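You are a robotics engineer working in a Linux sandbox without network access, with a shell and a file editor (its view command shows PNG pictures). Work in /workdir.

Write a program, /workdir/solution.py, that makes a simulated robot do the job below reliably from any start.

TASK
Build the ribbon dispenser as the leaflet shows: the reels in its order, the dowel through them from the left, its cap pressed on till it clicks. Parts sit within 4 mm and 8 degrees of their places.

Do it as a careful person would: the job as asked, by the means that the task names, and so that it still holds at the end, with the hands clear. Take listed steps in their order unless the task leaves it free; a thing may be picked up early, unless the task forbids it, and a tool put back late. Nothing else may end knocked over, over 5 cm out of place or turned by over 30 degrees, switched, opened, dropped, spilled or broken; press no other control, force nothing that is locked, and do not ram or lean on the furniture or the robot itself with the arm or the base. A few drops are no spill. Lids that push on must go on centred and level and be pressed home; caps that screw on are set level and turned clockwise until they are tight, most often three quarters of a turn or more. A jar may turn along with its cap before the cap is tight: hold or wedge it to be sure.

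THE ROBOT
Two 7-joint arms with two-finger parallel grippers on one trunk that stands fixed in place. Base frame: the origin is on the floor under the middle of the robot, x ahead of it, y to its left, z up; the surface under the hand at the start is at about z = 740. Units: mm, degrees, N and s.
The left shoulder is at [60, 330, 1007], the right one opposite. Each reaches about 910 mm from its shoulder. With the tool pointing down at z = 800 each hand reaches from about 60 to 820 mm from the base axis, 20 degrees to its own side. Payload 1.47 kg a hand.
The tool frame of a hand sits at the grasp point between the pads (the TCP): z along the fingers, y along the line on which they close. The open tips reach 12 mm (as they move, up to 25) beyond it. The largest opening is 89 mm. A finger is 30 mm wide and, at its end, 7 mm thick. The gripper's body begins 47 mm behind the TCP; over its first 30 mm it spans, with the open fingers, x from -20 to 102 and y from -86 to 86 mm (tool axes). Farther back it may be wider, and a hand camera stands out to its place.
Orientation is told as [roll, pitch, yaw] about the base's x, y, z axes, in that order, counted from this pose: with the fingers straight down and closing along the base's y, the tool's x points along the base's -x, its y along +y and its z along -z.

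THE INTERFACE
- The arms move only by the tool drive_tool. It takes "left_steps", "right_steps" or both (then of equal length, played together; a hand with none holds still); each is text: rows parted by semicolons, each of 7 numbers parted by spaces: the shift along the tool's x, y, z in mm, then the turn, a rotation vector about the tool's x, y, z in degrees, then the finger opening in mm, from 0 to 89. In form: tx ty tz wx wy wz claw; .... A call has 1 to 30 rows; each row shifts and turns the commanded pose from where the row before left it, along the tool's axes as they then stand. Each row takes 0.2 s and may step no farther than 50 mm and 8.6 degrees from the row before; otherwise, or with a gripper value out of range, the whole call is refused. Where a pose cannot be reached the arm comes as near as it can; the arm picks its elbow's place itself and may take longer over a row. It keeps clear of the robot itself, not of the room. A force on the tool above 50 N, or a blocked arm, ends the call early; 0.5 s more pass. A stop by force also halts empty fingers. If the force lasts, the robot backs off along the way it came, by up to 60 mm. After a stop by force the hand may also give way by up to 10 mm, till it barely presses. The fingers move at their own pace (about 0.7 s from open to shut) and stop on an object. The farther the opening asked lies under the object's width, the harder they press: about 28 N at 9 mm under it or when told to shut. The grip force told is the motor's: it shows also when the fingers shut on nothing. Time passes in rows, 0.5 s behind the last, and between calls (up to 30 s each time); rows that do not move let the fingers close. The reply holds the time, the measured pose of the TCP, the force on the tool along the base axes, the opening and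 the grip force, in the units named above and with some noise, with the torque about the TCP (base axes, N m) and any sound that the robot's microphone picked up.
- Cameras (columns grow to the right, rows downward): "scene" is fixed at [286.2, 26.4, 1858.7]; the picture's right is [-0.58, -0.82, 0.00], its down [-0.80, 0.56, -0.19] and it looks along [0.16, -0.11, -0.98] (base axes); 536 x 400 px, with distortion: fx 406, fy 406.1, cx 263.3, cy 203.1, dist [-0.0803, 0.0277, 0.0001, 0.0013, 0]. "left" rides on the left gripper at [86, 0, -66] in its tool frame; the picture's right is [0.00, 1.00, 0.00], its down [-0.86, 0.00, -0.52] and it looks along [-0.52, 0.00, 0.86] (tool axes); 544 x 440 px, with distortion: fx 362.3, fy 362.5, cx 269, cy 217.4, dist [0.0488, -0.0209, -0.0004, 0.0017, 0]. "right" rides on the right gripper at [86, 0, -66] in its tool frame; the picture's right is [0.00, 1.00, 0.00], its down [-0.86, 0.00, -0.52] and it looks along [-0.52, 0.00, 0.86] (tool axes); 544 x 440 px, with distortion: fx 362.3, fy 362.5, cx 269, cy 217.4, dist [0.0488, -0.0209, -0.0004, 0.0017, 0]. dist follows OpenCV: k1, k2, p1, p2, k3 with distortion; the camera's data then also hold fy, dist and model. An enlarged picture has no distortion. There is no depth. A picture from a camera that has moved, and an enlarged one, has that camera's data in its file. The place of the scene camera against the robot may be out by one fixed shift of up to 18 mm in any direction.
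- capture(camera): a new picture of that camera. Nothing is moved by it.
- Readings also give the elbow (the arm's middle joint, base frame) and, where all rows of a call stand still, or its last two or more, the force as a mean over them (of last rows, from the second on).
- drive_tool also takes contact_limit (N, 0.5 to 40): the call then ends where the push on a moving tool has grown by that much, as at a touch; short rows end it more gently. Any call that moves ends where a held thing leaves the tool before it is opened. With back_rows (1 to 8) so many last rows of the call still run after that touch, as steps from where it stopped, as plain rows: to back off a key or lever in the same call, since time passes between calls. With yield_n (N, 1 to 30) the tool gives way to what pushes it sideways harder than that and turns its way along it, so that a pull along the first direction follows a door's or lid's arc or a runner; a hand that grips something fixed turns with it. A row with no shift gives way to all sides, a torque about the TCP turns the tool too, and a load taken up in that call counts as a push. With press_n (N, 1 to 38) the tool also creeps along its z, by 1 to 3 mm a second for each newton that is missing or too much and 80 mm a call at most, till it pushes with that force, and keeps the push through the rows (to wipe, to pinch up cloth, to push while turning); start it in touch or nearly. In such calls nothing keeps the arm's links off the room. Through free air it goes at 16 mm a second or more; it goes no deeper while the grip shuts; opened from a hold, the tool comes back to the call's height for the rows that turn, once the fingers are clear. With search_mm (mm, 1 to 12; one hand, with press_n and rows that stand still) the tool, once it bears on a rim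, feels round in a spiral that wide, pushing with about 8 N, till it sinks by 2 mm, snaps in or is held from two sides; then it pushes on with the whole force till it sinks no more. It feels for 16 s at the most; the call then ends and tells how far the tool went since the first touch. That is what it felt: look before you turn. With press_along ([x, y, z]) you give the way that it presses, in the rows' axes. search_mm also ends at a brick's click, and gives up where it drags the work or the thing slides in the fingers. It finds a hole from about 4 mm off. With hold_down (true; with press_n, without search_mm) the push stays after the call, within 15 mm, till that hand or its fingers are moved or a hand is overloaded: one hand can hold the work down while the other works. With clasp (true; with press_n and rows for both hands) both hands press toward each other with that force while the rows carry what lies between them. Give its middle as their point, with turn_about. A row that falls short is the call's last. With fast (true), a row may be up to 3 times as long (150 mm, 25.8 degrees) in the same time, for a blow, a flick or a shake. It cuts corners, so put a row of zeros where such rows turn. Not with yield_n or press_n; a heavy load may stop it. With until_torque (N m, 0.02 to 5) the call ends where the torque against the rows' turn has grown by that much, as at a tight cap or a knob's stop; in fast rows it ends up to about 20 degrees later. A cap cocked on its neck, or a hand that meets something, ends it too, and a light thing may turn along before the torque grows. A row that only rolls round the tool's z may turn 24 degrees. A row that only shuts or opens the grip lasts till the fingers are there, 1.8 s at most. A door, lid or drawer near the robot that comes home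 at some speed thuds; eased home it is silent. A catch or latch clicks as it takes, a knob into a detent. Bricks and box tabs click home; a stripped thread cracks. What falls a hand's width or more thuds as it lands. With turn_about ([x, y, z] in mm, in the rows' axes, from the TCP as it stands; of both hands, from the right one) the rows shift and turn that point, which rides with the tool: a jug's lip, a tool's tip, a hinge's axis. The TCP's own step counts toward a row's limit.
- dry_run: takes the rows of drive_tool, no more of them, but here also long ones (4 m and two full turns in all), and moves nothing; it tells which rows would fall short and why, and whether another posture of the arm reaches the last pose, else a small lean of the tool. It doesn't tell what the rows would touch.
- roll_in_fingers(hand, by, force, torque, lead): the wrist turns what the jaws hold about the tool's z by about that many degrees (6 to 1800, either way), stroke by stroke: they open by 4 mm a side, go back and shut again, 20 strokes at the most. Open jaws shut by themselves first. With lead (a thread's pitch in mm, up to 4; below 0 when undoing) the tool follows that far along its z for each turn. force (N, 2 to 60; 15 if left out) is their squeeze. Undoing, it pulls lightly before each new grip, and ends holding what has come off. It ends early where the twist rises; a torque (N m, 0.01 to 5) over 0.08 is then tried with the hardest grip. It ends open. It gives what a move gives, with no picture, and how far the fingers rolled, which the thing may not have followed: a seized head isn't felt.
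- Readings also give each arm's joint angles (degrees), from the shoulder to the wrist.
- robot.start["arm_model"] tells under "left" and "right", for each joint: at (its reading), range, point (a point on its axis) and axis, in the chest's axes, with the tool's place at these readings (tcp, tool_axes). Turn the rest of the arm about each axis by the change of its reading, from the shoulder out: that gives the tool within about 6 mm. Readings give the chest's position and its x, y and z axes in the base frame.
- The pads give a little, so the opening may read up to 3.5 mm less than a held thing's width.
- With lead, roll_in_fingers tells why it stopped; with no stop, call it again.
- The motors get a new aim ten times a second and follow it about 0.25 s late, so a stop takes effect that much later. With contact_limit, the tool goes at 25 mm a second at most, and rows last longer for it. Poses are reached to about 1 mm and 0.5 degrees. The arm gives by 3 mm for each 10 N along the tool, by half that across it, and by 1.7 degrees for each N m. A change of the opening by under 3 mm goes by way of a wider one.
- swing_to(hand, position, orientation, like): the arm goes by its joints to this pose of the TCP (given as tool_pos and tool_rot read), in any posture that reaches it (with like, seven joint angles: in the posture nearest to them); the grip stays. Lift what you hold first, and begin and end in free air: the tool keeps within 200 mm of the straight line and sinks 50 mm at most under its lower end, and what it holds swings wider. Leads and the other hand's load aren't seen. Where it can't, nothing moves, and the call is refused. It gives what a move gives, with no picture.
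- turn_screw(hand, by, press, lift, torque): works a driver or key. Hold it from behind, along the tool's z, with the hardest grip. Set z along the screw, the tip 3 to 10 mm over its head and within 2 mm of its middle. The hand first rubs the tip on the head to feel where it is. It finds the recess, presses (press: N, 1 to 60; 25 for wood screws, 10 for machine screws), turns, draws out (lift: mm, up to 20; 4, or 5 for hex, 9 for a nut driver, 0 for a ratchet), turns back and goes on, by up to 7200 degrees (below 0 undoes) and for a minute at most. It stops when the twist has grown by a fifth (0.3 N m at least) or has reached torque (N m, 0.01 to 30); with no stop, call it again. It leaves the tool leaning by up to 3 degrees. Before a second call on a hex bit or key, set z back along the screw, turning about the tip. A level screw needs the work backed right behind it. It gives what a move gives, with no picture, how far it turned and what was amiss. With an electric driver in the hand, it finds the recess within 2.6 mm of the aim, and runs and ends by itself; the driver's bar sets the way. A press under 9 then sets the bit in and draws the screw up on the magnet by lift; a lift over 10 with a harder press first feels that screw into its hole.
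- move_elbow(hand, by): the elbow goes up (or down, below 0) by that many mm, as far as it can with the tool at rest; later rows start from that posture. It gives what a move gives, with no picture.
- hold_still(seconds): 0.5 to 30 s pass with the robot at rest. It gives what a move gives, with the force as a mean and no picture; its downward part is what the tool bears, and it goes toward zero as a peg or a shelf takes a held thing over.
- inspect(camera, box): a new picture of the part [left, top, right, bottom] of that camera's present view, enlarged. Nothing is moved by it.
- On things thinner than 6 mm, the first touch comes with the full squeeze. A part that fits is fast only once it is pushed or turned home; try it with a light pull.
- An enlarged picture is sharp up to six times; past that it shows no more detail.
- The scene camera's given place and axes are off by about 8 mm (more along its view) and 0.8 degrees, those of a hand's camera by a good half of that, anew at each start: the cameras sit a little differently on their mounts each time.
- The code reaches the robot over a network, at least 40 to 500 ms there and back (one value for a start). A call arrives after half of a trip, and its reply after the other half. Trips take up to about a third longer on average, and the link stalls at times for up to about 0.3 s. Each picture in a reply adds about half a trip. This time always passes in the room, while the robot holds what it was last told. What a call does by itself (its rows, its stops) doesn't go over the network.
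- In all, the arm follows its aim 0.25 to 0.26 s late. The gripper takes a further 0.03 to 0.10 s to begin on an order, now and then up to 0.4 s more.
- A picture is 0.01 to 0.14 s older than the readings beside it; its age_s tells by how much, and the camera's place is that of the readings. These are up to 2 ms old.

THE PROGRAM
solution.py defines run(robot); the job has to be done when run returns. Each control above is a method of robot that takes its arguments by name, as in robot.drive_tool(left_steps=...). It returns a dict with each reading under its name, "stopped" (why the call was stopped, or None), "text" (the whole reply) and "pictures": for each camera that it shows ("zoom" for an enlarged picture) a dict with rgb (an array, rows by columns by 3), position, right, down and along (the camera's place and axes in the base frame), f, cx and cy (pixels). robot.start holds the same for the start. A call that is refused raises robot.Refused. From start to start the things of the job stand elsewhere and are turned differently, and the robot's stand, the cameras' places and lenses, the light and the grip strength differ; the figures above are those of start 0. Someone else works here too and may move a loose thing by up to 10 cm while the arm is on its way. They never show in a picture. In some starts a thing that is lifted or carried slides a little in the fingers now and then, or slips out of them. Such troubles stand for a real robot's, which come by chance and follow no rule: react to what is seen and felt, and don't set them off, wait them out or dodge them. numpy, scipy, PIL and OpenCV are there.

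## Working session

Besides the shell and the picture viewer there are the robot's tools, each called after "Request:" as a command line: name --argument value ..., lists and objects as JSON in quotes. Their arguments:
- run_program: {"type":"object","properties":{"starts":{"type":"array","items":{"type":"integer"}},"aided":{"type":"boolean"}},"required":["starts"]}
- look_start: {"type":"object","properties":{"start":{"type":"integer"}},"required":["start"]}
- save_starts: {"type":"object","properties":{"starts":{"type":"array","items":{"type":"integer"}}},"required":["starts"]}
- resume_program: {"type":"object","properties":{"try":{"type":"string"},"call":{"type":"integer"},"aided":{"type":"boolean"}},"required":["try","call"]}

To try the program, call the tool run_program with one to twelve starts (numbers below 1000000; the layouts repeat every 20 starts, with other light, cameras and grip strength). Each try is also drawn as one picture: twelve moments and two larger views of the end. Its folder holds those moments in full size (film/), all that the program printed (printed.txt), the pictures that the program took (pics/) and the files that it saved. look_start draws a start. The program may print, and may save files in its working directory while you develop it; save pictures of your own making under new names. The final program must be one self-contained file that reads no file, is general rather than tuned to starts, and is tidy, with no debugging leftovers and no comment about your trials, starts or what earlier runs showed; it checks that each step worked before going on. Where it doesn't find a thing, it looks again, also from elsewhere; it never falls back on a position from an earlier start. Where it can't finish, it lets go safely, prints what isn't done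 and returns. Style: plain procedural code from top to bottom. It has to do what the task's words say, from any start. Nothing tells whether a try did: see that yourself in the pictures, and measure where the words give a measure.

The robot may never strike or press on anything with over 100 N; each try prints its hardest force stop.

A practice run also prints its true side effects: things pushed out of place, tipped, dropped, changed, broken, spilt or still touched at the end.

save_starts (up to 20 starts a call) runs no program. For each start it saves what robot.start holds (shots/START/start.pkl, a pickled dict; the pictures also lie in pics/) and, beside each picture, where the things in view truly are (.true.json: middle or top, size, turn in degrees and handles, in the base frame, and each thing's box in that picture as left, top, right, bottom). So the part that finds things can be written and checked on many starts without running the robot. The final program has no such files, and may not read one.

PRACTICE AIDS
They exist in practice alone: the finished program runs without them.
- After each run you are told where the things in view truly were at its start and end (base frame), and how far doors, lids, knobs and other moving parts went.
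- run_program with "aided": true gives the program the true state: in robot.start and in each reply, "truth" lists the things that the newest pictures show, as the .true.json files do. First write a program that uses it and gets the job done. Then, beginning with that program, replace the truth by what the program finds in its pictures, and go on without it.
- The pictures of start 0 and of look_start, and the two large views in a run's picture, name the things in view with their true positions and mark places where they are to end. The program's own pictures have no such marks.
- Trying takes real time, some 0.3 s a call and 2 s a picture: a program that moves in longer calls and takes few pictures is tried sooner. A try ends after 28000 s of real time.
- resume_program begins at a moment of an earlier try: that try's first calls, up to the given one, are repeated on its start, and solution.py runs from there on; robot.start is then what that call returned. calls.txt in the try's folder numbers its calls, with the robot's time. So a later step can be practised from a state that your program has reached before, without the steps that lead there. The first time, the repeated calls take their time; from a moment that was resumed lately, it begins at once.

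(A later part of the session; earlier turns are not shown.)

```bash
cd /workdir && cat src/a_head.py src/b_arm.py src/c_cam.py
```

```text
"""Builds the ribbon dispenser: seven reels, the dowel from the left, its cap, the guide bar.

Poses are 4 x 4 matrices in mm. The stand's frame has its origin under its middle, x toward the
right (pink) end and y toward the back. Every other part has its origin in its middle and x along
its axis; for the dowel and the cap x points the way that is to the right once they are fitted.
"""
import cv2
import numpy as np
from scipy.optimize import least_squares
from scipy.spatial.transform import Rotation

REELS = ["red", "orange", "yellow", "green", "blue", "purple", "pink"]  # leaflet order, left to right
SIDE = {"left": 1, "right": -1}
OTHER = {"left": "right", "right": "left"}
BOARD_Z = 748.0
GRID = 20.0  # pitch of the lines on the project board
TRAVEL_Z = BOARD_Z + 160
FINGERS_DOWN = np.diag([-1.0, 1.0, -1.0, 1.0])

WALL_IN, WALL_OUT, WALL_TOP, HALF_DEPTH = 81.0, 91.0, 52.0, 43.0
SLOT_PITCH, AXLE_Y, HOLE_Z, NOTCH_Y = 23.5, 7.0, 35.0, -32.0
REEL_RADIUS = 27.5
REEL_HOLD = 41.5  # from the TCP to the middle of a reel that is held by its faces
WIDTH = {"stand": 10, "dowel": 24, "cap": 24, "bar": 10, **{reel: 18 for reel in REELS}}  # where it is gripped
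PLACES = {**{reel: (SLOT_PITCH * (number - 3), 7.5, 33.5) for number, reel in enumerate(REELS)},
          "dowel": (-3, AXLE_Y, 33), "cap": (103, AXLE_Y, 33), "bar": (0, NOTCH_Y, 45)}  # in the stand's frame

state = {}


class Failed(Exception):
    """A step that went wrong."""


# ---------------------------------------------------------------- geometry

def frame(xyz=(0, 0, 0), yaw=0.0, pitch=0.0, roll=0.0):
    pose = np.eye(4)
    pose[:3, :3] = Rotation.from_euler("xyz", [roll, pitch, yaw], degrees=True).as_matrix()
    pose[:3, 3] = xyz
    return pose


def nudge(step):
    """The pose for a shift and a rotation vector in degrees."""
    pose = np.eye(4)
    pose[:3, :3] = cv2.Rodrigues(np.radians(np.array(step[3:], float)))[0]
    pose[:3, 3] = step[:3]
    return pose


def between(a, b):
    """Shift and rotation vector that lead from pose a to pose b, in a's axes."""
    step = np.linalg.inv(a) @ b
    return np.r_[step[:3, 3], Rotation.from_matrix(step[:3, :3]).as_rotvec(degrees=True)]


def carry(pose, points):
    return np.asarray(points, float) @ pose[:3, :3].T + pose[:3, 3]


def heading(pose):
    return np.degrees(np.arctan2(pose[1, 0], pose[0, 0]))


def wrap(angle, period=360.0):
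    return (angle + period / 2) % period - period / 2


def raised(pose, by):
    return frame((0, 0, by)) @ pose


def backed(pose, by):
    """The tool pose drawn back along the fingers."""
    return pose @ frame((0, 0, -by))


def levelled(pose):
    """The same place and x axis, with the y axis level."""
    return frame(pose[:3, 3], heading(pose), -tilt(pose))


def tool_at(xyz, yaw, pitch=0.0):
    """Fingers down. At yaw 180 the camera is on the far side; pitch turns its view toward plumb."""
    return frame(xyz, yaw, pitch) @ FINGERS_DOWN


def tilt(pose):
    """The slope of the x axis in degrees."""
    return np.degrees(np.arcsin(np.clip(pose[2, 0], -1, 1)))


def tip_reach(gap):
    """How far the finger tips stand out beyond the TCP."""
    return np.interp(gap, [0, 10, 24, 40, 56, 72, 89], [23.5, 24, 24, 23, 20.7, 17, 11.3])


def box(xs, ys, zs):
    return np.array([[x, y, z] for x in xs for y in ys for z in zs], float)


def turned(*rings):
    """Corner points of a body that is round about x, from its (x, radius) rings."""
    angles = np.linspace(0, 2 * np.pi, 48, endpoint=False)
    return np.array([[x, r * np.cos(a), r * np.sin(a)] for x, r in rings for a in angles])


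# ---------------------------------------------------------------- arms

def note(reply):
    state["reading"] = reply
    return reply


def tool(hand):
    roll, pitch, yaw = state["reading"][hand + "_tool_rot"]
    return frame(state["reading"][hand + "_tool_pos"], yaw, pitch, roll) @ FINGERS_DOWN


def opening(hand):
    return state["reading"][hand + "_finger_gap"]


def forward(hand, joints):
    """Tool pose at these joint angles, with a point on each joint's axis and the axes."""
    arm = state["arms"][hand]
    pose, points, axes = frame(state["chest"]), [], []
    for point, axis, turn in zip(np.array(arm["point"]), np.array(arm["axis"]), joints - np.array(arm["at"])):
        points.append(carry(pose, point))
        axes.append(pose[:3, :3] @ axis)
        joint = nudge(np.r_[0, 0, 0, axis * turn])
        joint[:3, 3] = point - joint[:3, :3] @ point
        pose = pose @ joint
    end = frame(arm["tcp"])
    end[:3, :3] = np.array(arm["tool_axes"]).T
    return pose @ end, np.array(points), np.array(axes)


def bearing(hand, xyz):
    """Direction from the shoulder to a point, in degrees."""
    shoulder = state["chest"] + state["arms"][hand]["point"][0]
    return np.degrees(np.arctan2(xyz[1] - shoulder[1], xyz[0] - shoulder[0]))


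def posture(hand, goal):
    """Joint angles with the elbow up for this tool pose, or None if it isn't well within reach."""
    joints = np.array([-SIDE[hand] * bearing(hand, goal[:3, 3]), 10, 0, 100, 0, 85, 0.0])
    joints[6] = between(forward(hand, joints)[0], goal)[5] * np.sign(forward(hand, joints)[2][6, 2]) * -1
    for _ in range(40):
        pose, points, axes = forward(hand, joints)
        step = between(pose, goal)
        miss = np.r_[pose[:3, :3] @ step[:3], 300 * pose[:3, :3] @ np.radians(step[3:])]
        if np.linalg.norm(miss) < 1:
            low, high = np.array(state["arms"][hand]["range"]).T
            free = np.minimum(joints - low, high - joints) > (15, 15, 15, 6, 15, 15, 15)
            return joints if free.all() and joints[3] > 42 and points[5, 0] > 150 else None
        jacobian = np.vstack([np.cross(axes, pose[:3, 3] - points).T, 300 * axes.T])
        jacobian[:, 2] = 0
        change = jacobian.T @ np.linalg.solve(jacobian @ jacobian.T + 100 * np.eye(6), miss)
        joints += np.degrees(change * min(1, 0.3 / np.abs(change).max()))
    return None


def swing(hand, goal):
    joints = posture(hand, goal)
    angles = Rotation.from_matrix((goal @ FINGERS_DOWN)[:3, :3]).as_euler("xyz", degrees=True)
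    note(state["robot"].swing_to(hand=hand, position=goal[:3, 3].tolist(), orientation=angles.tolist(),
                                 like=joints.tolist()))


def holds(hand, width):
    return -4.5 < opening(hand) - width < 2


def carried(hand):
    return tool(hand) @ state["load"][hand]["seat"]


def drive(hand, steps, **options):
    """Plays the steps with the present grip order. Tells whether a touch that was watched for ended them."""
    rows = [" ".join(f"{v:.3f}" for v in (*step, state["grip"][hand])) for step in steps]
    for first in range(0, len(rows), 30):
        reply = note(state["robot"].drive_tool(**{hand + "_steps": "; ".join(rows[first:first + 30])}, **options))
        log(hand, reply)  # DEBUG
        load = state["load"].get(hand)
        if load and not holds(hand, load["width"]):
            lost = carried(hand)
            state["seen"][load["name"]] = frame((*lost[:2, 3], BOARD_Z + 20 * (load["name"] != "stand")), heading(lost))
            del state["load"][hand]
            raise Failed(f"the {load['name']} slipped out of the fingers")
        if reply["stopped"] and "contact_limit" not in options:
            raise Failed(f"the {hand} arm was stopped: {reply['stopped']}")
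        if reply["stopped"]:
            return True
    return False


def move(hand, *goals, pace=40.0, **options):
    """Straight lines through the goals, at most pace mm a row, and a moment to settle."""
    pose, steps = tool(hand), []
    for goal in goals:
        whole = between(pose, goal)
        count = int(np.ceil(max(np.linalg.norm(whole[:3]) / pace, np.linalg.norm(whole[3:]) / 8, 0.1)))
        marks = [pose @ nudge(whole * k / count) for k in range(count + 1)]
        steps += [between(a, b) for a, b in zip(marks, marks[1:])]
        pose = goal
    return drive(hand, steps + [np.zeros(6)] * (1 if len(steps) < 2 else 3), **options)


def settle(hand, goal):
    """Trims out what the arm misses the goal by."""
    for _ in range(3):
        miss = between(tool(hand), goal)
        if np.linalg.norm(miss[:3]) < 0.7 and np.linalg.norm(miss[3:]) < 0.45:
            return
        move(hand, goal)
    if np.linalg.norm(between(tool(hand), goal)) > 4:
        raise Failed(f"the {hand} arm falls short of its goal")


def grip(hand, gap):
    state["grip"][hand] = gap
    drive(hand, [np.zeros(6)] * 2)


def lift_elbow(hand):
    """The elbow sinks as the arm moves about; this brings it back up, clear of the table."""
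    best = posture(hand, tool(hand))
    if best is not None:
        now = np.array(state["reading"][hand + "_joint angles"])
        sunk = forward(hand, best)[1][3, 2] - forward(hand, now)[1][3, 2]
        if sunk > 25:
            note(state["robot"].move_elbow(hand=hand, by=float(sunk)))
            dprint("   elbow", round(sunk))  # DEBUG
            log(hand, state["reading"])  # DEBUG


def wrist_yaw(hand, pose):
    """The tool's yaw, counted so that it runs through the last joint's range without a jump."""
    middle = 180 + bearing(hand, pose[:3, 3])
    return middle + wrap(np.degrees(np.arctan2(-pose[0, 1], pose[1, 1])) - middle)


def travel(hand, goal, height=TRAVEL_Z):
    """Up, across and down to the goal, with the wrist turning the way that it has room."""
    start = tool(hand)
    if np.linalg.norm(goal[:2, 3] - start[:2, 3]) > 10 or np.linalg.norm(between(start, goal)[3:]) > 10:
        a, b = (raised(pose, max(0, height - pose[2, 3])) for pose in (start, goal))
        yaw_a, yaw_b = wrist_yaw(hand, a), wrist_yaw(hand, b)
        lean_a, lean_b = frame(yaw=-yaw_a) @ a, frame(yaw=-yaw_b) @ b
        path = []
        for part in np.linspace(0, 1, 2 + int(abs(yaw_b - yaw_a) // 90)):
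            pose = frame(yaw=yaw_a + part * (yaw_b - yaw_a)) @ lean_a @ nudge(part * between(lean_a, lean_b))
            pose[:3, 3] = a[:3, 3] + part * (b[:3, 3] - a[:3, 3])
            path.append(pose)
        lift_elbow(hand)
        move(hand, *path, goal)
    else:
        move(hand, goal)


def rest_pose(hand):
    return tool_at((380, 430 * SIDE[hand], 1000), 180)


def park(hand):
    if np.linalg.norm(between(tool(hand), rest_pose(hand))) > 20:
        travel(hand, rest_pose(hand))


# ---------------------------------------------------------------- cameras

def project(view, points):
    image = carry(np.linalg.inv(view["pose"]), points) @ view["lens"].T
    return image[..., :2] / np.maximum(image[..., 2:], 1)


def on_level(view, pixels, z):
    """Where the rays through these pixels meet the level z."""
    pixels = np.asarray(pixels, float)
    rays = np.concatenate([pixels, np.ones(pixels.shape[:-1] + (1,))], -1)
    rays = rays @ np.linalg.inv(view["lens"]).T @ view["pose"][:3, :3].T
    eye = view["pose"][:3, 3]
    return eye + rays * (z - eye[2]) / np.minimum(rays[..., 2:], -0.05)


def sample(image, pixels):
    pixels = pixels.astype(np.float32)
    return cv2.remap(image, pixels[..., 0], pixels[..., 1], cv2.INTER_LINEAR, borderMode=cv2.BORDER_REPLICATE)


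def hide(view, solids):
    """Marks the part of the view that these convex bodies cover."""
    for corners in solids:
        hull = cv2.convexHull(project(view, corners).round().astype(np.int32))
        cv2.fillConvexPoly(view["hidden"], hull, 1)


def finger_solids(hand):
    half, tip = opening(hand) / 2, tip_reach(opening(hand))
    solids = []
    for side in (-1, 1):
        solids.append(box((-17, 17), (side * (half - 1), side * (half + 8)), (tip - 50, tip + 1.5)))
        solids.append(box((-14, 14), (side * half, side * (half + 15)), (tip - 40, tip - 11)))
        solids.append(box((-16, 16), (side * half, side * (half + 32)), (-50, tip - 39)))
    return [carry(tool(hand), solid) for solid in solids]


def picture(hand):
    """A view from the hand's camera, free of distortion, with the fingers marked as hidden."""
    shot = state["robot"].capture(camera=hand)
    state["truth"] = shot.get("truth")  # DEBUG
    shot = shot["pictures"][hand]
    lens = np.array([[shot["f"], 0, shot["cx"]], [0, shot.get("fy", shot["f"]), shot["cy"]], [0, 0, 1]])
    distortion = np.array(shot.get("dist", [0, 0, 0, 0]), float)
    given = frame(shot["position"])
    given[:3, :3] = Rotation.from_matrix(np.array([shot["right"], shot["down"], shot["along"]]).T).as_matrix()
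    hidden = cv2.undistort(np.full(shot["rgb"].shape[:2], 255, np.uint8), lens, distortion) < 255
    view = {"rgb": cv2.undistort(shot["rgb"], lens, distortion).astype(np.float32), "lens": lens,
            "given": given, "pose": given @ state["mount"].get(hand, np.eye(4)), "hidden": hidden.astype(np.uint8),
            "colours": []}
    hide(view, finger_solids(hand))
    keep(hand, view)  # DEBUG
    return view


def viewpoint(target, yaw, pitch, distance):
    """The tool pose that shows the target a little above the middle of the picture, clear of the fingers."""
    angle = np.radians(21.2)
    in_tool = np.array([86 - distance * np.sin(angle), 0, -66 + distance * np.cos(angle)])
    pose = tool_at((0, 0, 0), yaw, pitch)
    pose[:3, 3] = target - pose[:3, :3] @ in_tool
    return pose


def grid_points(view):
    """Pixels on the board's thin bright lines, and for each the base axis that crosses its line."""
    smooth = cv2.GaussianBlur(np.log(view["rgb"].mean(2) + 5), (0, 0), 1.3)
    gy, gx = np.gradient(smooth)
    gxy, gxx = np.gradient(gx)
    gyy = np.gradient(gy, axis=0)
    bend = (gxx + gyy) / 2 - np.hypot((gxx - gyy) / 2, gxy)
    angle = np.arctan2(2 * gxy, gxx - gyy) / 2
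    across = np.dstack([-np.sin(angle), np.cos(angle)])
    offset = across * (-(gx * across[..., 0] + gy * across[..., 1]) / np.minimum(bend, -1e-6))[..., None]
    calm = cv2.morphologyEx(smooth, cv2.MORPH_GRADIENT, np.ones((11, 11))) < 0.25
    crest = (bend < -0.002) & (np.abs(offset).max(2) <= 0.5) & calm & (view["hidden"] == 0)
    pixels = np.argwhere(crest)[:, ::-1] + offset[crest]
    points = on_level(view, pixels, BOARD_Z)
    along = np.abs(on_level(view, pixels + across[crest][:, ::-1] * (1, -1), BOARD_Z) - points)[:, :2]
    good = (along.min(1) < 0.2 * along.max(1)) & (np.linalg.norm(points - view["pose"][:3, 3], axis=1) < 340)
    stride = max(1, good.sum() // 1500)
    return pixels[good][::stride], along.argmin(1)[good][::stride]


def fit_mount(views):
    """The camera's true seat on the hand: the one that makes all views show one square grid.

    Returns it with the grid's heading and the smallest share of a view's line points that fit."""
    lines = [grid_points(view) for view in views]
    if min(len(axes) for _, axes in lines) < 100:
        return np.eye(4), 0.0, 0.0

    def places(seat, yaw):
        spots = [on_level(dict(view, pose=view["given"] @ nudge(seat)), pixels, BOARD_Z)
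                 for view, (pixels, _) in zip(views, lines)]
        return [carry(frame(yaw=-yaw), spot - views[0]["given"][:3, 3])[np.arange(len(spot)), axes]
                for spot, (_, axes) in zip(spots, lines)]

    def phases(seat, yaw):
        return np.array([[np.exp(2j * np.pi * place[axes == k] / GRID).sum() for k in (0, 1)]
                         for place, (_, axes) in zip(places(seat, yaw), lines)])

    def misses(values):
        return [wrap(place - values[7 + axes], GRID) for place, (_, axes) in zip(places(values[:6], values[6]), lines)]

    yaw = max(np.arange(-10, 10.1, 1), key=lambda angle: np.abs(phases(np.zeros(6), angle)).sum())
    seats = [np.r_[x, y, z, 0, 0, 0] for x in range(-8, 9, 2) for y in range(-8, 9, 2) for z in (-6, 0, 6)]
    seat = max(seats, key=lambda trial: np.abs(phases(trial, yaw).sum(0)).sum())
    values = np.r_[seat, yaw, np.angle(phases(seat, yaw).sum(0)) * GRID / (2 * np.pi)]
    for scale in (2.0, 0.3):
        values = least_squares(lambda v: np.concatenate(misses(v)), values, loss="cauchy", f_scale=scale).x
    return nudge(values[:6]), values[6], min((np.abs(miss) < 0.7).mean() for miss in misses(values))
```

```bash
cd /workdir && cat src/d_find.py src/e_look.py
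```

```text
# ---------------------------------------------------------------- finding things

def stand_lines():
    lines = [((-75, y, 16), (75, y, 16)) for y in (-22.5, -15.5, 29.5, 36.5)]
    for side in (-1, 1):
        corners = [(WALL_IN, -42), (WALL_IN, NOTCH_Y - 5.5), (86.5, NOTCH_Y - 5.5), (86.5, NOTCH_Y + 5.5),
                   (WALL_IN, NOTCH_Y + 5.5), (WALL_IN, 42)]
        lines += [((side * a[0], a[1], WALL_TOP), (side * b[0], b[1], WALL_TOP)) for a, b in zip(corners, corners[1:])]
    return np.array(lines, float)


# For each thing: its convex solids, further edges, and marks near its ends that must show its colour.
DEPTH = (-HALF_DEPTH, HALF_DEPTH)
HEAD = turned((-109, 10), (-107, 12), (-91, 12), (-89, 10))
THINGS = {
    "stand": {"solids": [box((-WALL_OUT, -WALL_IN), DEPTH, (0, WALL_TOP)), box((WALL_IN, WALL_OUT), DEPTH, (0, WALL_TOP)),
                         box((-WALL_IN, WALL_IN), DEPTH, (0, 8))], "lines": stand_lines()},
    "dowel": {"solids": [HEAD, turned((-89, 5), (104, 5), (109, 2.5))], "marks": [(-99, -8, 0), (-99, 8, 0), (100, 0, 0)]},
    "dowel head": {"solids": [HEAD]},
    "cap": {"solids": [turned((-11, 10), (-9, 12), (9, 12), (11, 10))]},
    "bar": {"solids": [np.vstack([box(*((np.eye(3)[k] + (85, 4, 4))[:, None] * (-1, 1))) for k in range(3)])],
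            "marks": [(-80, 0, 4), (80, 0, 4)]},
    "bar top": {"solids": [box((-85.7, 85.7), (-4.7, 4.7), (4, 4.7))], "marks": [(-80, 0, 4), (80, 0, 4)]},
    **{reel: {"solids": [turned((x - 0.75, REEL_RADIUS), (x + 0.75, REEL_RADIUS)) for x in (-8.25, 8.25)]
              + [turned((-7.5, 25.4), (7.5, 25.4))]} for reel in REELS},
}
# Hue, the hue's spread and the least saturation.
COLOURS = {"stand": (0, 1e4, 0.2), "dowel": (35, 22, 0.25), "dowel head": (35, 22, 0.25), "cap": (337, 14, 0.2),
           "bar": (130, 35, 0.105), "bar top": (130, 35, 0.105),
           "red": (0, 9, 0.42), "orange": (27, 11, 0.56), "yellow": (54, 12, 0.42), "green": (124, 30, 0.29),
           "blue": (216, 22, 0.3), "purple": (275, 22, 0.25), "pink": (336, 16, 0.17)}


def ramp(values, middle, width):
    return np.clip((values - middle) / width + 0.5, 0, 1)


def on_board(points, margin=0.0):
    local = carry(np.linalg.inv(state["board"]), points)
    return (np.abs(local[..., 0]) < 175 + margin) & (np.abs(local[..., 1]) < 390 + margin)


def likeness(view, name):
    """How much each pixel has the thing's colour, with the board taken as neutral grey."""
    if not view["colours"]:
        rows, columns = view["hidden"].shape
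        board = on_board(on_level(view, np.dstack(np.meshgrid(range(columns), range(rows))), BOARD_Z), -8)
        smooth = cv2.GaussianBlur(view["rgb"], (0, 0), 0.8)
        pixels = smooth[board & (view["hidden"] == 0)] if board.mean() > 0.1 else smooth.reshape(-1, 3)
        tint = np.ptp(pixels, axis=1) / (pixels.max(1) + 1)
        grey = np.median(pixels[tint <= np.median(tint)], axis=0)
        for image in (smooth, smooth * (1 + 0.22 * ramp(smooth, 246, 10))):  # a clipped channel may really be brighter
            view["colours"].append(cv2.cvtColor(image / grey, cv2.COLOR_RGB2HSV))
    hue, saturation, value = np.moveaxis(view["colours"], 3, 0)
    middle, spread, least = COLOURS[name]
    like = ramp(-np.abs(wrap(hue - middle)), -spread, 0.5 * spread) * ramp(saturation, least, 0.1) * ramp(value, 0.4, 0.2)
    return like.max(0).astype(np.float32)


def solids_at(name, pose):
    return [carry(pose, solid) for solid in THINGS[name]["solids"]]


def in_sight(view, points):
    pixels = project(view, points)
    inside = (np.abs(pixels / view["hidden"].shape[::-1] - 0.5) < 0.49).all(1)
    return inside & (sample(view["hidden"], pixels[None].round())[0] == 0)


def outline(view, name, pose):
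    """Points along the thing's visible edges, their outward normals in the view, and the share in view."""
    solids = solids_at(name, pose)
    hulls = [cv2.convexHull(project(view, solid).astype(np.float32), returnPoints=False)[:, 0] for solid in solids]
    chains = [solid[np.r_[hull, hull[0]]] for solid, hull in zip(solids, hulls)]
    chains += [carry(pose, line) for line in THINGS[name].get("lines", [])]
    corners = [project(view, chain) for chain in chains]
    spans = [np.linalg.norm(np.diff(corner, axis=0), axis=1) + 1e-9 for corner in corners]
    outward = [np.diff(corner, axis=0)[:, ::-1] * (1, -1) / span[:, None] for corner, span in zip(corners, spans)]
    points, normals = [], []
    for number, (chain, lengths) in enumerate(zip(chains, spans)):
        ends = np.cumsum(lengths)
        at = np.arange(min(1.5, ends[-1] / 2), ends[-1], max(3.0, ends[-1] / 400))
        side = np.searchsorted(ends, at)
        found = chain[side + 1] + (chain[side] - chain[side + 1]) * ((ends[side] - at) / lengths[side])[:, None]
        outer = np.ones(len(at), bool)
        for other in range(len(solids)):
            if other != number and number < len(solids):
                outer &= ((project(view, found)[:, None] - corners[other][:-1]) * outward[other]).sum(2).max(1) > 0.5
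        points.append(found[outer])
        normals.append(outward[number][side][outer])
    points, normals = np.concatenate(points), np.concatenate(normals)
    seen = in_sight(view, points)
    return points[seen], normals[seen], seen.mean()


def nearest_edges(view, like, pixels, normals, reach):
    """Distance along each normal to the best edge, and how clear it is (0 to 1).

    With a likeness map that is where the thing's colour ends; without, any change of colour."""
    offsets = np.arange(-reach - 1, reach + 1.1, 0.5)
    spots = pixels[:, None] + offsets[:, None] * normals[:, None]
    along = normals[:, None, ::-1] * (1, -1)
    profile = sum(sample(view["rgb"] if like is None else like, spots + k * along) for k in (-1, 0, 1)) / 3
    if like is None:
        slope = np.linalg.norm(profile[:, 4:] - profile[:, :-4], axis=2) / (profile.mean((1, 2))[:, None] + 20) / 0.2
    else:
        slope = np.maximum(profile[:, :-4] - profile[:, 4:], 0) / 0.4
    offsets = offsets[2:-2]
    peaks = (slope[:, 1:-1] >= slope[:, :-2]) & (slope[:, 1:-1] > slope[:, 2:])
    merit = peaks * np.sqrt(slope[:, 1:-1]) * np.exp(-(offsets[1:-1] / reach) ** 2)
    row, best = np.arange(len(pixels)), merit.argmax(1) + 1
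    before, top, after = slope[row, best - 1], slope[row, best], slope[row, best + 1]
    fine = np.clip(0.25 * (before - after) / np.minimum(before - 2 * top + after, -1e-6), -0.25, 0.25)
    return offsets[best] + fine, np.minimum(top, 1) * peaks.any(1)


def fit(name, pose, views, slack, axes, reach):
    """Moves the thing's model onto its edges in the views. Returns the pose and a score from 0 to 1.

    slack is how far it may be off along and about the axes, reach how many pixels the edges may be off."""
    likes = [None if name == "stand" else likeness(view, name) for view in views]
    slack, total, score = np.array(slack, float), np.zeros(6), 0.0
    enough = 0.26 if name in ("stand", "dowel") and state["fitted"] else 0.5  # of the outline, to be in sight
    for span in (reach, reach, 0.7 * reach, 0.5 * reach, 6, 4, 2.5, 2.5, 2.5):
        pivot = axes.copy()
        pivot[:3, 3] = pose[:3, 3]
        trials = [pivot @ nudge(0.01 * unit) @ np.linalg.inv(pivot) for unit in np.eye(6)]
        slopes, gaps, weights, shares = [], [], [], []
        for view, like in zip(views, likes):
            points, normals, share = outline(view, name, pose)
            shares.append(share)
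            if len(points) > 8:
                pixels = project(view, points)
                gap, weight = nearest_edges(view, like if span > 3 else None, pixels, normals, span)
                slopes.append(np.array([((project(view, carry(t, points)) - pixels) * normals).sum(1) for t in trials]).T)
                gaps.append(gap)
                weights.append(weight)
        if not gaps:
            return pose, 0.0
        slope, gap, weight = np.concatenate(slopes) * slack / 0.01, np.concatenate(gaps), np.concatenate(weights)
        score = (weight * (np.abs(gap) < 1.5)).mean() * min(1, max(shares) / enough)
        step = np.zeros(6)
        for scale in (span, span / 2, span / 4):
            trust = weight / (1 + ((gap - slope @ step) / scale) ** 2) ** 2 / 4
            step = np.linalg.solve(slope.T @ (slope * trust[:, None]) + np.eye(6), slope.T @ (trust * gap) - total)
        total += step
        pose = pivot @ nudge(step * slack) @ np.linalg.inv(pivot) @ pose
    if name != "stand":
        score *= min(1, max(filled(view, like, name, pose) for view, like in zip(views, likes)) / 0.45)
    return pose, score


def filled(view, like, name, pose):
    """How much more of the thing's colour lies inside its outline, and at its marks, than just outside."""
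    body = {**view, "hidden": np.zeros_like(view["hidden"])}
    hide(body, solids_at(name, pose))
    inside = (body["hidden"] > 0) & (view["hidden"] == 0)
    around = (cv2.dilate(body["hidden"], np.ones((13, 13))) > cv2.dilate(body["hidden"], np.ones((5, 5))))
    if not inside.any() or not around.any():
        return 0.0
    shares = [like[inside].mean()]
    if "marks" in THINGS[name]:
        marks = carry(pose, THINGS[name]["marks"])
        shares += list(sample(cv2.dilate(like, np.ones((3, 3))), project(view, marks)[None])[0][in_sight(view, marks)])
    return min(shares) - like[around].mean()


def candidates(view, name, size, height, count):
    """The spots at this height where a rectangle of this size has most of the thing's colour, as poses."""
    scale = 2.0
    across, ahead = np.meshgrid(np.arange(-450, 450, scale), np.arange(-260, 230, scale))
    points = carry(state["board"], np.dstack([ahead, across, np.full(ahead.shape, height)]))
    like = likeness(view, name) * (view["hidden"] == 0)
    like[[0, -1]] = like[:, [0, -1]] = 0
    over_table = carry(np.linalg.inv(state["board"]), on_level(view, project(view, points), BOARD_Z))[..., 0] > -185
    plan = sample(like, project(view, points)) * over_table
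    radius = np.hypot(*size) / 2 + 10
    across, ahead = np.meshgrid(*[np.arange(-(radius // scale), radius // scale + 1) * scale] * 2)
    yaws = np.arange(0, 180, np.clip(500 / size[0], 3, 15))
    scores = []
    for yaw in np.radians(yaws):
        beyond = np.maximum(np.abs(ahead * np.cos(yaw) + across * np.sin(yaw)) - size[0] / 2,
                            np.abs(across * np.cos(yaw) - ahead * np.sin(yaw)) - size[1] / 2)
        inside, around = ramp(-beyond, 0, scale), (beyond > 2) & (beyond < 10)
        scores.append(cv2.filter2D(plan, -1, inside / inside.sum() - 0.8 * around / around.sum()))
    best, turn = np.max(scores, 0), np.argmax(scores, 0)
    poses = []
    while len(poses) < count and best.max() > 0.2:
        spot = np.unravel_index(best.argmax(), best.shape)
        poses.append(frame(points[spot], heading(state["board"]) + yaws[turn[spot]]))
        best[np.linalg.norm(points - points[spot], axis=2) < 15] = 0
    return poses


def poses_near(name, view, anyhow):
    """Ways in which the thing may lie in this view, to start fits from: as it was laid out, or anyhow."""
    if name == "stand":
        return [spot @ frame((x, 0, -14), yaw) for spot in candidates(view, name, (168, 88), 24 if anyhow else 14, 3)
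                for yaw in (0, 180) for x in (0, -7, 7)]
    size, height, yaws = {"dowel": ((218, 12), 15, (0, 180)), "bar": ((172, 10), 10, (0,)),
                          "cap": ((24, 24), 14, (0, 90))}.get(name, ((30, 55), 31, (0, -40, 40)))
    poses = [spot @ frame(yaw=yaw) for level in ((height, height + 25, height + 50) if anyhow else (height,))
             for spot in candidates(view, name, size, level, 2 if anyhow else 3) for yaw in yaws]
    if anyhow and name == "cap":
        poses += [spot @ frame(pitch=90) for spot in candidates(view, name, size, height, 2)]
    if anyhow and name in REELS:
        for level in (12, 40, 70):
            for spot in candidates(view, name, (50, 50), level, 1):
                poses += [spot @ frame(pitch=90)] + [spot @ frame(yaw=yaw, pitch=48) for yaw in range(0, 360, 60)]
    return poses

# ---------------------------------------------------------------- looking

def find_board():
    """Finds the dark board by the bright table around it."""
    scale = 4.0
    across, ahead = np.meshgrid(np.arange(-800, 800, scale), np.arange(100, 950, scale))
    points = np.dstack([ahead, across, np.full(ahead.shape, BOARD_Z)])
    steps = []
    for x in (470, 380, 540):
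        for hand in SIDE:
            travel(hand, viewpoint((x + 85, 230 * SIDE[hand], BOARD_Z), 180, 31, 470))
            view = picture(hand)
            light = np.where(view["hidden"] > 0, np.nan, np.log(view["rgb"].mean(2) + 5)).astype(np.float32)
            light[[0, -1]] = light[:, [0, -1]] = np.nan
            plan = sample(light, project(view, points))
            steps.append([np.nan_to_num(np.roll(plan, -2, k) - np.roll(plan, 2, k)).clip(-0.5, 0.5) for k in (0, 1)])
        brighter = np.sum(steps, 0).clip(-0.5, 0.5)
        rim = np.array([(u, 0) for u in (-175, 175)])[:, None] + np.linspace((0, -390), (0, 390), 60)
        ends = np.array([(0, v) for v in (-390, 390)])[:, None] + np.linspace((-175, 0), (175, 0), 30)
        best = (0.0, None)
        for yaw in np.arange(-8, 8.1, 1):
            score = 0
            for axis, sides in enumerate((rim, ends)):
                kernel = np.zeros((121, 221), np.float32)
                for sign, side in zip((-1, 1), sides):
                    cells = (side @ frame(yaw=yaw)[:2, :2].T / scale).round().astype(int) + (60, 110)
                    kernel[cells[:, 0], cells[:, 1]] = sign / 90
                score = score + cv2.filter2D(brighter[axis], -1, kernel, borderType=cv2.BORDER_CONSTANT)
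            score = cv2.GaussianBlur(score, (0, 0), 1.5)
            if score.max() > best[0]:
                best = (score.max(), frame(points[np.unravel_index(score.argmax(), score.shape)], yaw))
        dprint("board", round(float(best[0]), 2), show(best[1]))  # DEBUG
        if best[0] > 0.35:
            state["board"] = best[1]
            return
    raise Failed("the project board was not found")


def calibrate(hand):
    park(OTHER[hand])
    for x, y in ((-30, 60), (-50, 160), (-20, 230)):
        target = carry(state["board"], (x, y * SIDE[hand], 0))
        views = []
        for turn, pitch, distance in ((-70, 10, 230), (0, 20, 260), (55, 0, 200)):
            travel(hand, viewpoint(target, 180 + turn * SIDE[hand], pitch, distance))
            views.append(picture(hand))
        mount, yaw, share = fit_mount(views)
        dprint("mount", hand, between(np.eye(4), mount).round(2), round(yaw, 2), round(share, 2))  # DEBUG
        if share > 0.5:
            state["mount"][hand] = mount
            state["board"] = frame(state["board"][:3, 3], yaw)
            return
    raise Failed(f"the {hand} camera could not be calibrated on the board's grid")


def near_hand(xyz):
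    return "left" if xyz[1] > np.clip(state["board"][1, 3], -60, 60) else "right"


def first_in_reach(hand, poses):
    for pose in poses:
        if posture(hand, pose) is not None:
            return pose
    raise Failed(f"a pose is out of the {hand} arm's reach")


def yaws_across(hand, pose):
    """The two tool yaws that put the fingers on a thing's two ends, the handier one first."""
    middle = 180 + bearing(hand, pose[:3, 3]) / 2
    return sorted((heading(pose) - 90, heading(pose) + 90), key=lambda yaw: abs(wrap(yaw - middle)))


def look_at(hand, target, yaws, distance, count):
    """So many views of the target from above, each at another slant."""
    park(OTHER[hand])
    for yaw in (*yaws, 180 + bearing(hand, target)):
        poses = [viewpoint(target, yaw, pitch, distance) for pitch in (20, 0, 38, -18)]
        poses = [pose for pose in poses if posture(hand, pose) is not None][:count]
        if len(poses) == count:
            views = []
            for pose in reversed(poses):
                move(hand, pose) if views else travel(hand, pose)
                views.insert(0, picture(hand))
            return views
    raise Failed(f"the {hand} arm can't reach a place to look from")


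def home(stand, name):
    return stand @ frame(PLACES[name])


def covered(view, stand, name, others):
    """The view with all marked as hidden that these other parts in the stand may cover of this thing."""
    view = {**view, "hidden": view["hidden"].copy()}
    eye = view["pose"][:3, 3]
    for other in set(others) - {name}:
        place = home(stand, other)
        if other in REELS and name in REELS:
            if np.linalg.norm(place[:3, 3] - eye) < np.linalg.norm(home(stand, name)[:3, 3] - eye):
                hide(view, [carry(place, turned((-10.5, 28), (10.5, 28)))])
        elif other in REELS:
            hide(view, [carry(place, turned((-12, 30), (12, 30)))])
        elif other == "bar":
            hide(view, [carry(place, box((-88, 88), (-7, 7), (-6, 7)))])
        elif name == "stand":
            side = -1 if other == "dowel" else 1
            hide(view, [carry(stand @ frame((0, AXLE_Y, HOLE_Z)), turned((side * 100, 14), (side * 115, 14)))])
    if name in ("dowel", "cap") and others:
        hide(view, [carry(stand, box((side * 70, side * 92), DEPTH, (0, WALL_TOP))) for side in (-1, 1)])
    return view


def masked(name, views):
    """The views without the fitted parts that could be taken for this thing."""
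    alike = {"dowel": REELS, "cap": ["pink"], "bar": ["green"]}.get(name, [])
    alike = [other for other in alike if other in state["fitted"]]
    return [covered(view, state["seen"]["stand"], name, alike) if alike else view for view in views]


def notch_contrast(view, stand):
    """How much darker the walls' tops are where this pose has the notches than at the back."""
    spots = box((-84, -83, 83, 84), (NOTCH_Y - 2, NOTCH_Y + 2, -NOTCH_Y - 2, -NOTCH_Y + 2), (WALL_TOP,))
    light = np.log(sample(view["rgb"], project(view, carry(stand, spots))[None])[0].mean(1) + 5)
    return light[spots[:, 1] > 0].mean() - light[spots[:, 1] < 0].mean()


def fit_stand(views, start, level):
    inside = PLACES if "cap" in state["fitted"] else state["fitted"]
    bare = [covered(view, start, "stand", inside) for view in views[:1 if level else 2]]
    pose, score = fit("stand", start, bare, (20, 20, 0, 0, 0, 15) if level else (20, 20, 10, 8, 8, 15), np.eye(4), 12)
    return pose, score * np.clip(0.95 + notch_contrast(views[0], pose), 0.7, 1)


def find(name, views, hint=None):
    """The thing's likeliest pose in these views and a score, which is 0 if it isn't there.

    The hint is tried first, then the ways in which such things are laid out, then any other."""
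    views = masked(name, views)
    slack = (20, 20, 8, 8, 8, 15) if len(views) > 1 else (20, 20, 1, 2, 2, 15)
    best = (None, 0.0)
    for stage in ("hint", "laid out", "anyhow")[hint is None:]:
        anyhow = stage == "anyhow"
        for start in [hint] if stage == "hint" else poses_near(name, views[0], anyhow):
            pose, score = (fit_stand(views, start, not anyhow) if name == "stand"
                           else fit(name, start, views, slack, np.eye(4), 18))
            best = max(best, (pose, score * (0.9 if anyhow else 1)), key=lambda found: found[1])
        if best[1] > 0.8:
            break
    dprint("find", name, stage, round(float(best[1]), 2), show(best[0]))  # DEBUG
    return best[0], best[1] * (best[1] > (0.65 if name == "stand" else 0.55))


def survey():
    """Notes the rough poses of all things that three views over the board show."""
    views = []
    for y in (-230, 0, 230):
        target = carry(state["board"], (30, y, 0))
        views += look_at(near_hand(target), target, [180], 400, 1)
    for name in ("stand", *PLACES):
        pose, score = max((find(name, [view]) for view in views), key=lambda result: result[1])
        if score:
            state["seen"][name] = pose


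def search(name, hand):
    """Looks over the board part by part until the thing is seen; notes its rough pose."""
    likely = state["seen"].get(name, state["board"])[:3, 3]
    for x, distance in ((30, 390), (-90, 300), (110, 300)):
        targets = carry(state["board"], [(x, y, 0) for y in (0, 230, -230)])
        for target in sorted(targets, key=lambda spot: np.linalg.norm(spot - likely)):
            if hand in (None, near_hand(target)) or abs(target[1] - state["board"][1, 3]) < 50:
                pose, score = find(name, look_at(hand or near_hand(target), target, [180], distance, 1))
                if score:
                    state["seen"][name] = pose
                    return
    raise Failed(f"the {name} was not found")


def locate(name, hand=None):
    """Takes a close look at the thing from above. Returns the hand that looked, the pose and the views."""
    distance = {"stand": 235, "dowel": 240, "bar": 220}.get(name, 190)
    if name not in state["seen"]:
        search(name, hand)
    for _ in range(5):
        hint = state["seen"][name]
        looker = hand or near_hand(hint[:3, 3])
        target = hint[:3, 3] + (0, 0, 26 if name == "stand" else 0)
        views = look_at(looker, target, yaws_across(looker, hint), distance, 1 if looker in state["load"] else 2)
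        pose, score = find(name, views, hint)
        if not score:
            search(name, hand)
            continue
        state["seen"][name] = pose = pose if name == "stand" else levelled(pose)
        if np.linalg.norm(pose[:3, 3] - hint[:3, 3]) < 20:
            return looker, pose, views
    raise Failed(f"the {name} could not be located")


def at_place(name, pose):
    """Whether a part in this pose is at its place in the stand. The cap draws the dowel the last bit of the way."""
    local = np.linalg.inv(home(state["seen"]["stand"], name)) @ pose
    return ((np.abs(local[:3, 3]) < (9 if name == "dowel" else 4, 4, 3.5)).all()
            and abs(local[0, 0]) > np.cos(np.radians(2 if name == "bar" else 7.5)))


def in_stand(name, views):
    """The part's pose if the views show it at or near its place in the stand, else None."""
    stand = state["seen"]["stand"]
    slack = (3, 3, 3, 0, 3, 3) if name in REELS or name == "bar" else (4, 2, 0, 0, 0, 0)
    views = [covered(view, stand, name, state["fitted"]) for view in views]
    pose, score = fit({"dowel": "dowel head", "bar": "bar top"}.get(name, name), home(stand, name), views, slack, stand, 14)
    dprint("seated", name, round(float(score), 2), between(home(stand, name), pose).round(1))  # DEBUG
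    if score < 0.5:
        return None
    state["seen"][name] = pose
    return pose


def seated(name, views):
    pose = in_stand(name, views)
    return pose is not None and at_place(name, pose)


def clutter(views, grasp, gap):
    """The share of the open fingers' footprints where the views show something other than the bare board."""
    sides = [side * (gap / 2 + out) for side in (-1, 1) for out in (0, 5, 10)]
    spots = carry(grasp, box((-16, -8, 0, 8, 16), sides, (tip_reach(gap) - 5,)))
    _, saturation, value = np.concatenate([sample(view["colours"][0], project(view, spots)[None])[0] for view in views]).T
    return ((saturation > 0.12) | (value > 1.6)).mean()


def shows_hole(view, cap):
    """Whether the cap's face that is turned to the camera has the hole, which is darker than its rim."""
    x = 11 * np.sign(carry(np.linalg.inv(cap), view["pose"][:3, 3])[0])
    hole, rim = (sample(view["rgb"], project(view, carry(cap, turned((x, radius))))[None]) for radius in (3, 8))
    dprint("hole", round(float(np.median(hole.sum(2)) / np.median(rim.sum(2))), 2))  # DEBUG
    return np.median(hole.sum(2)) < 0.75 * np.median(rim.sum(2))
```

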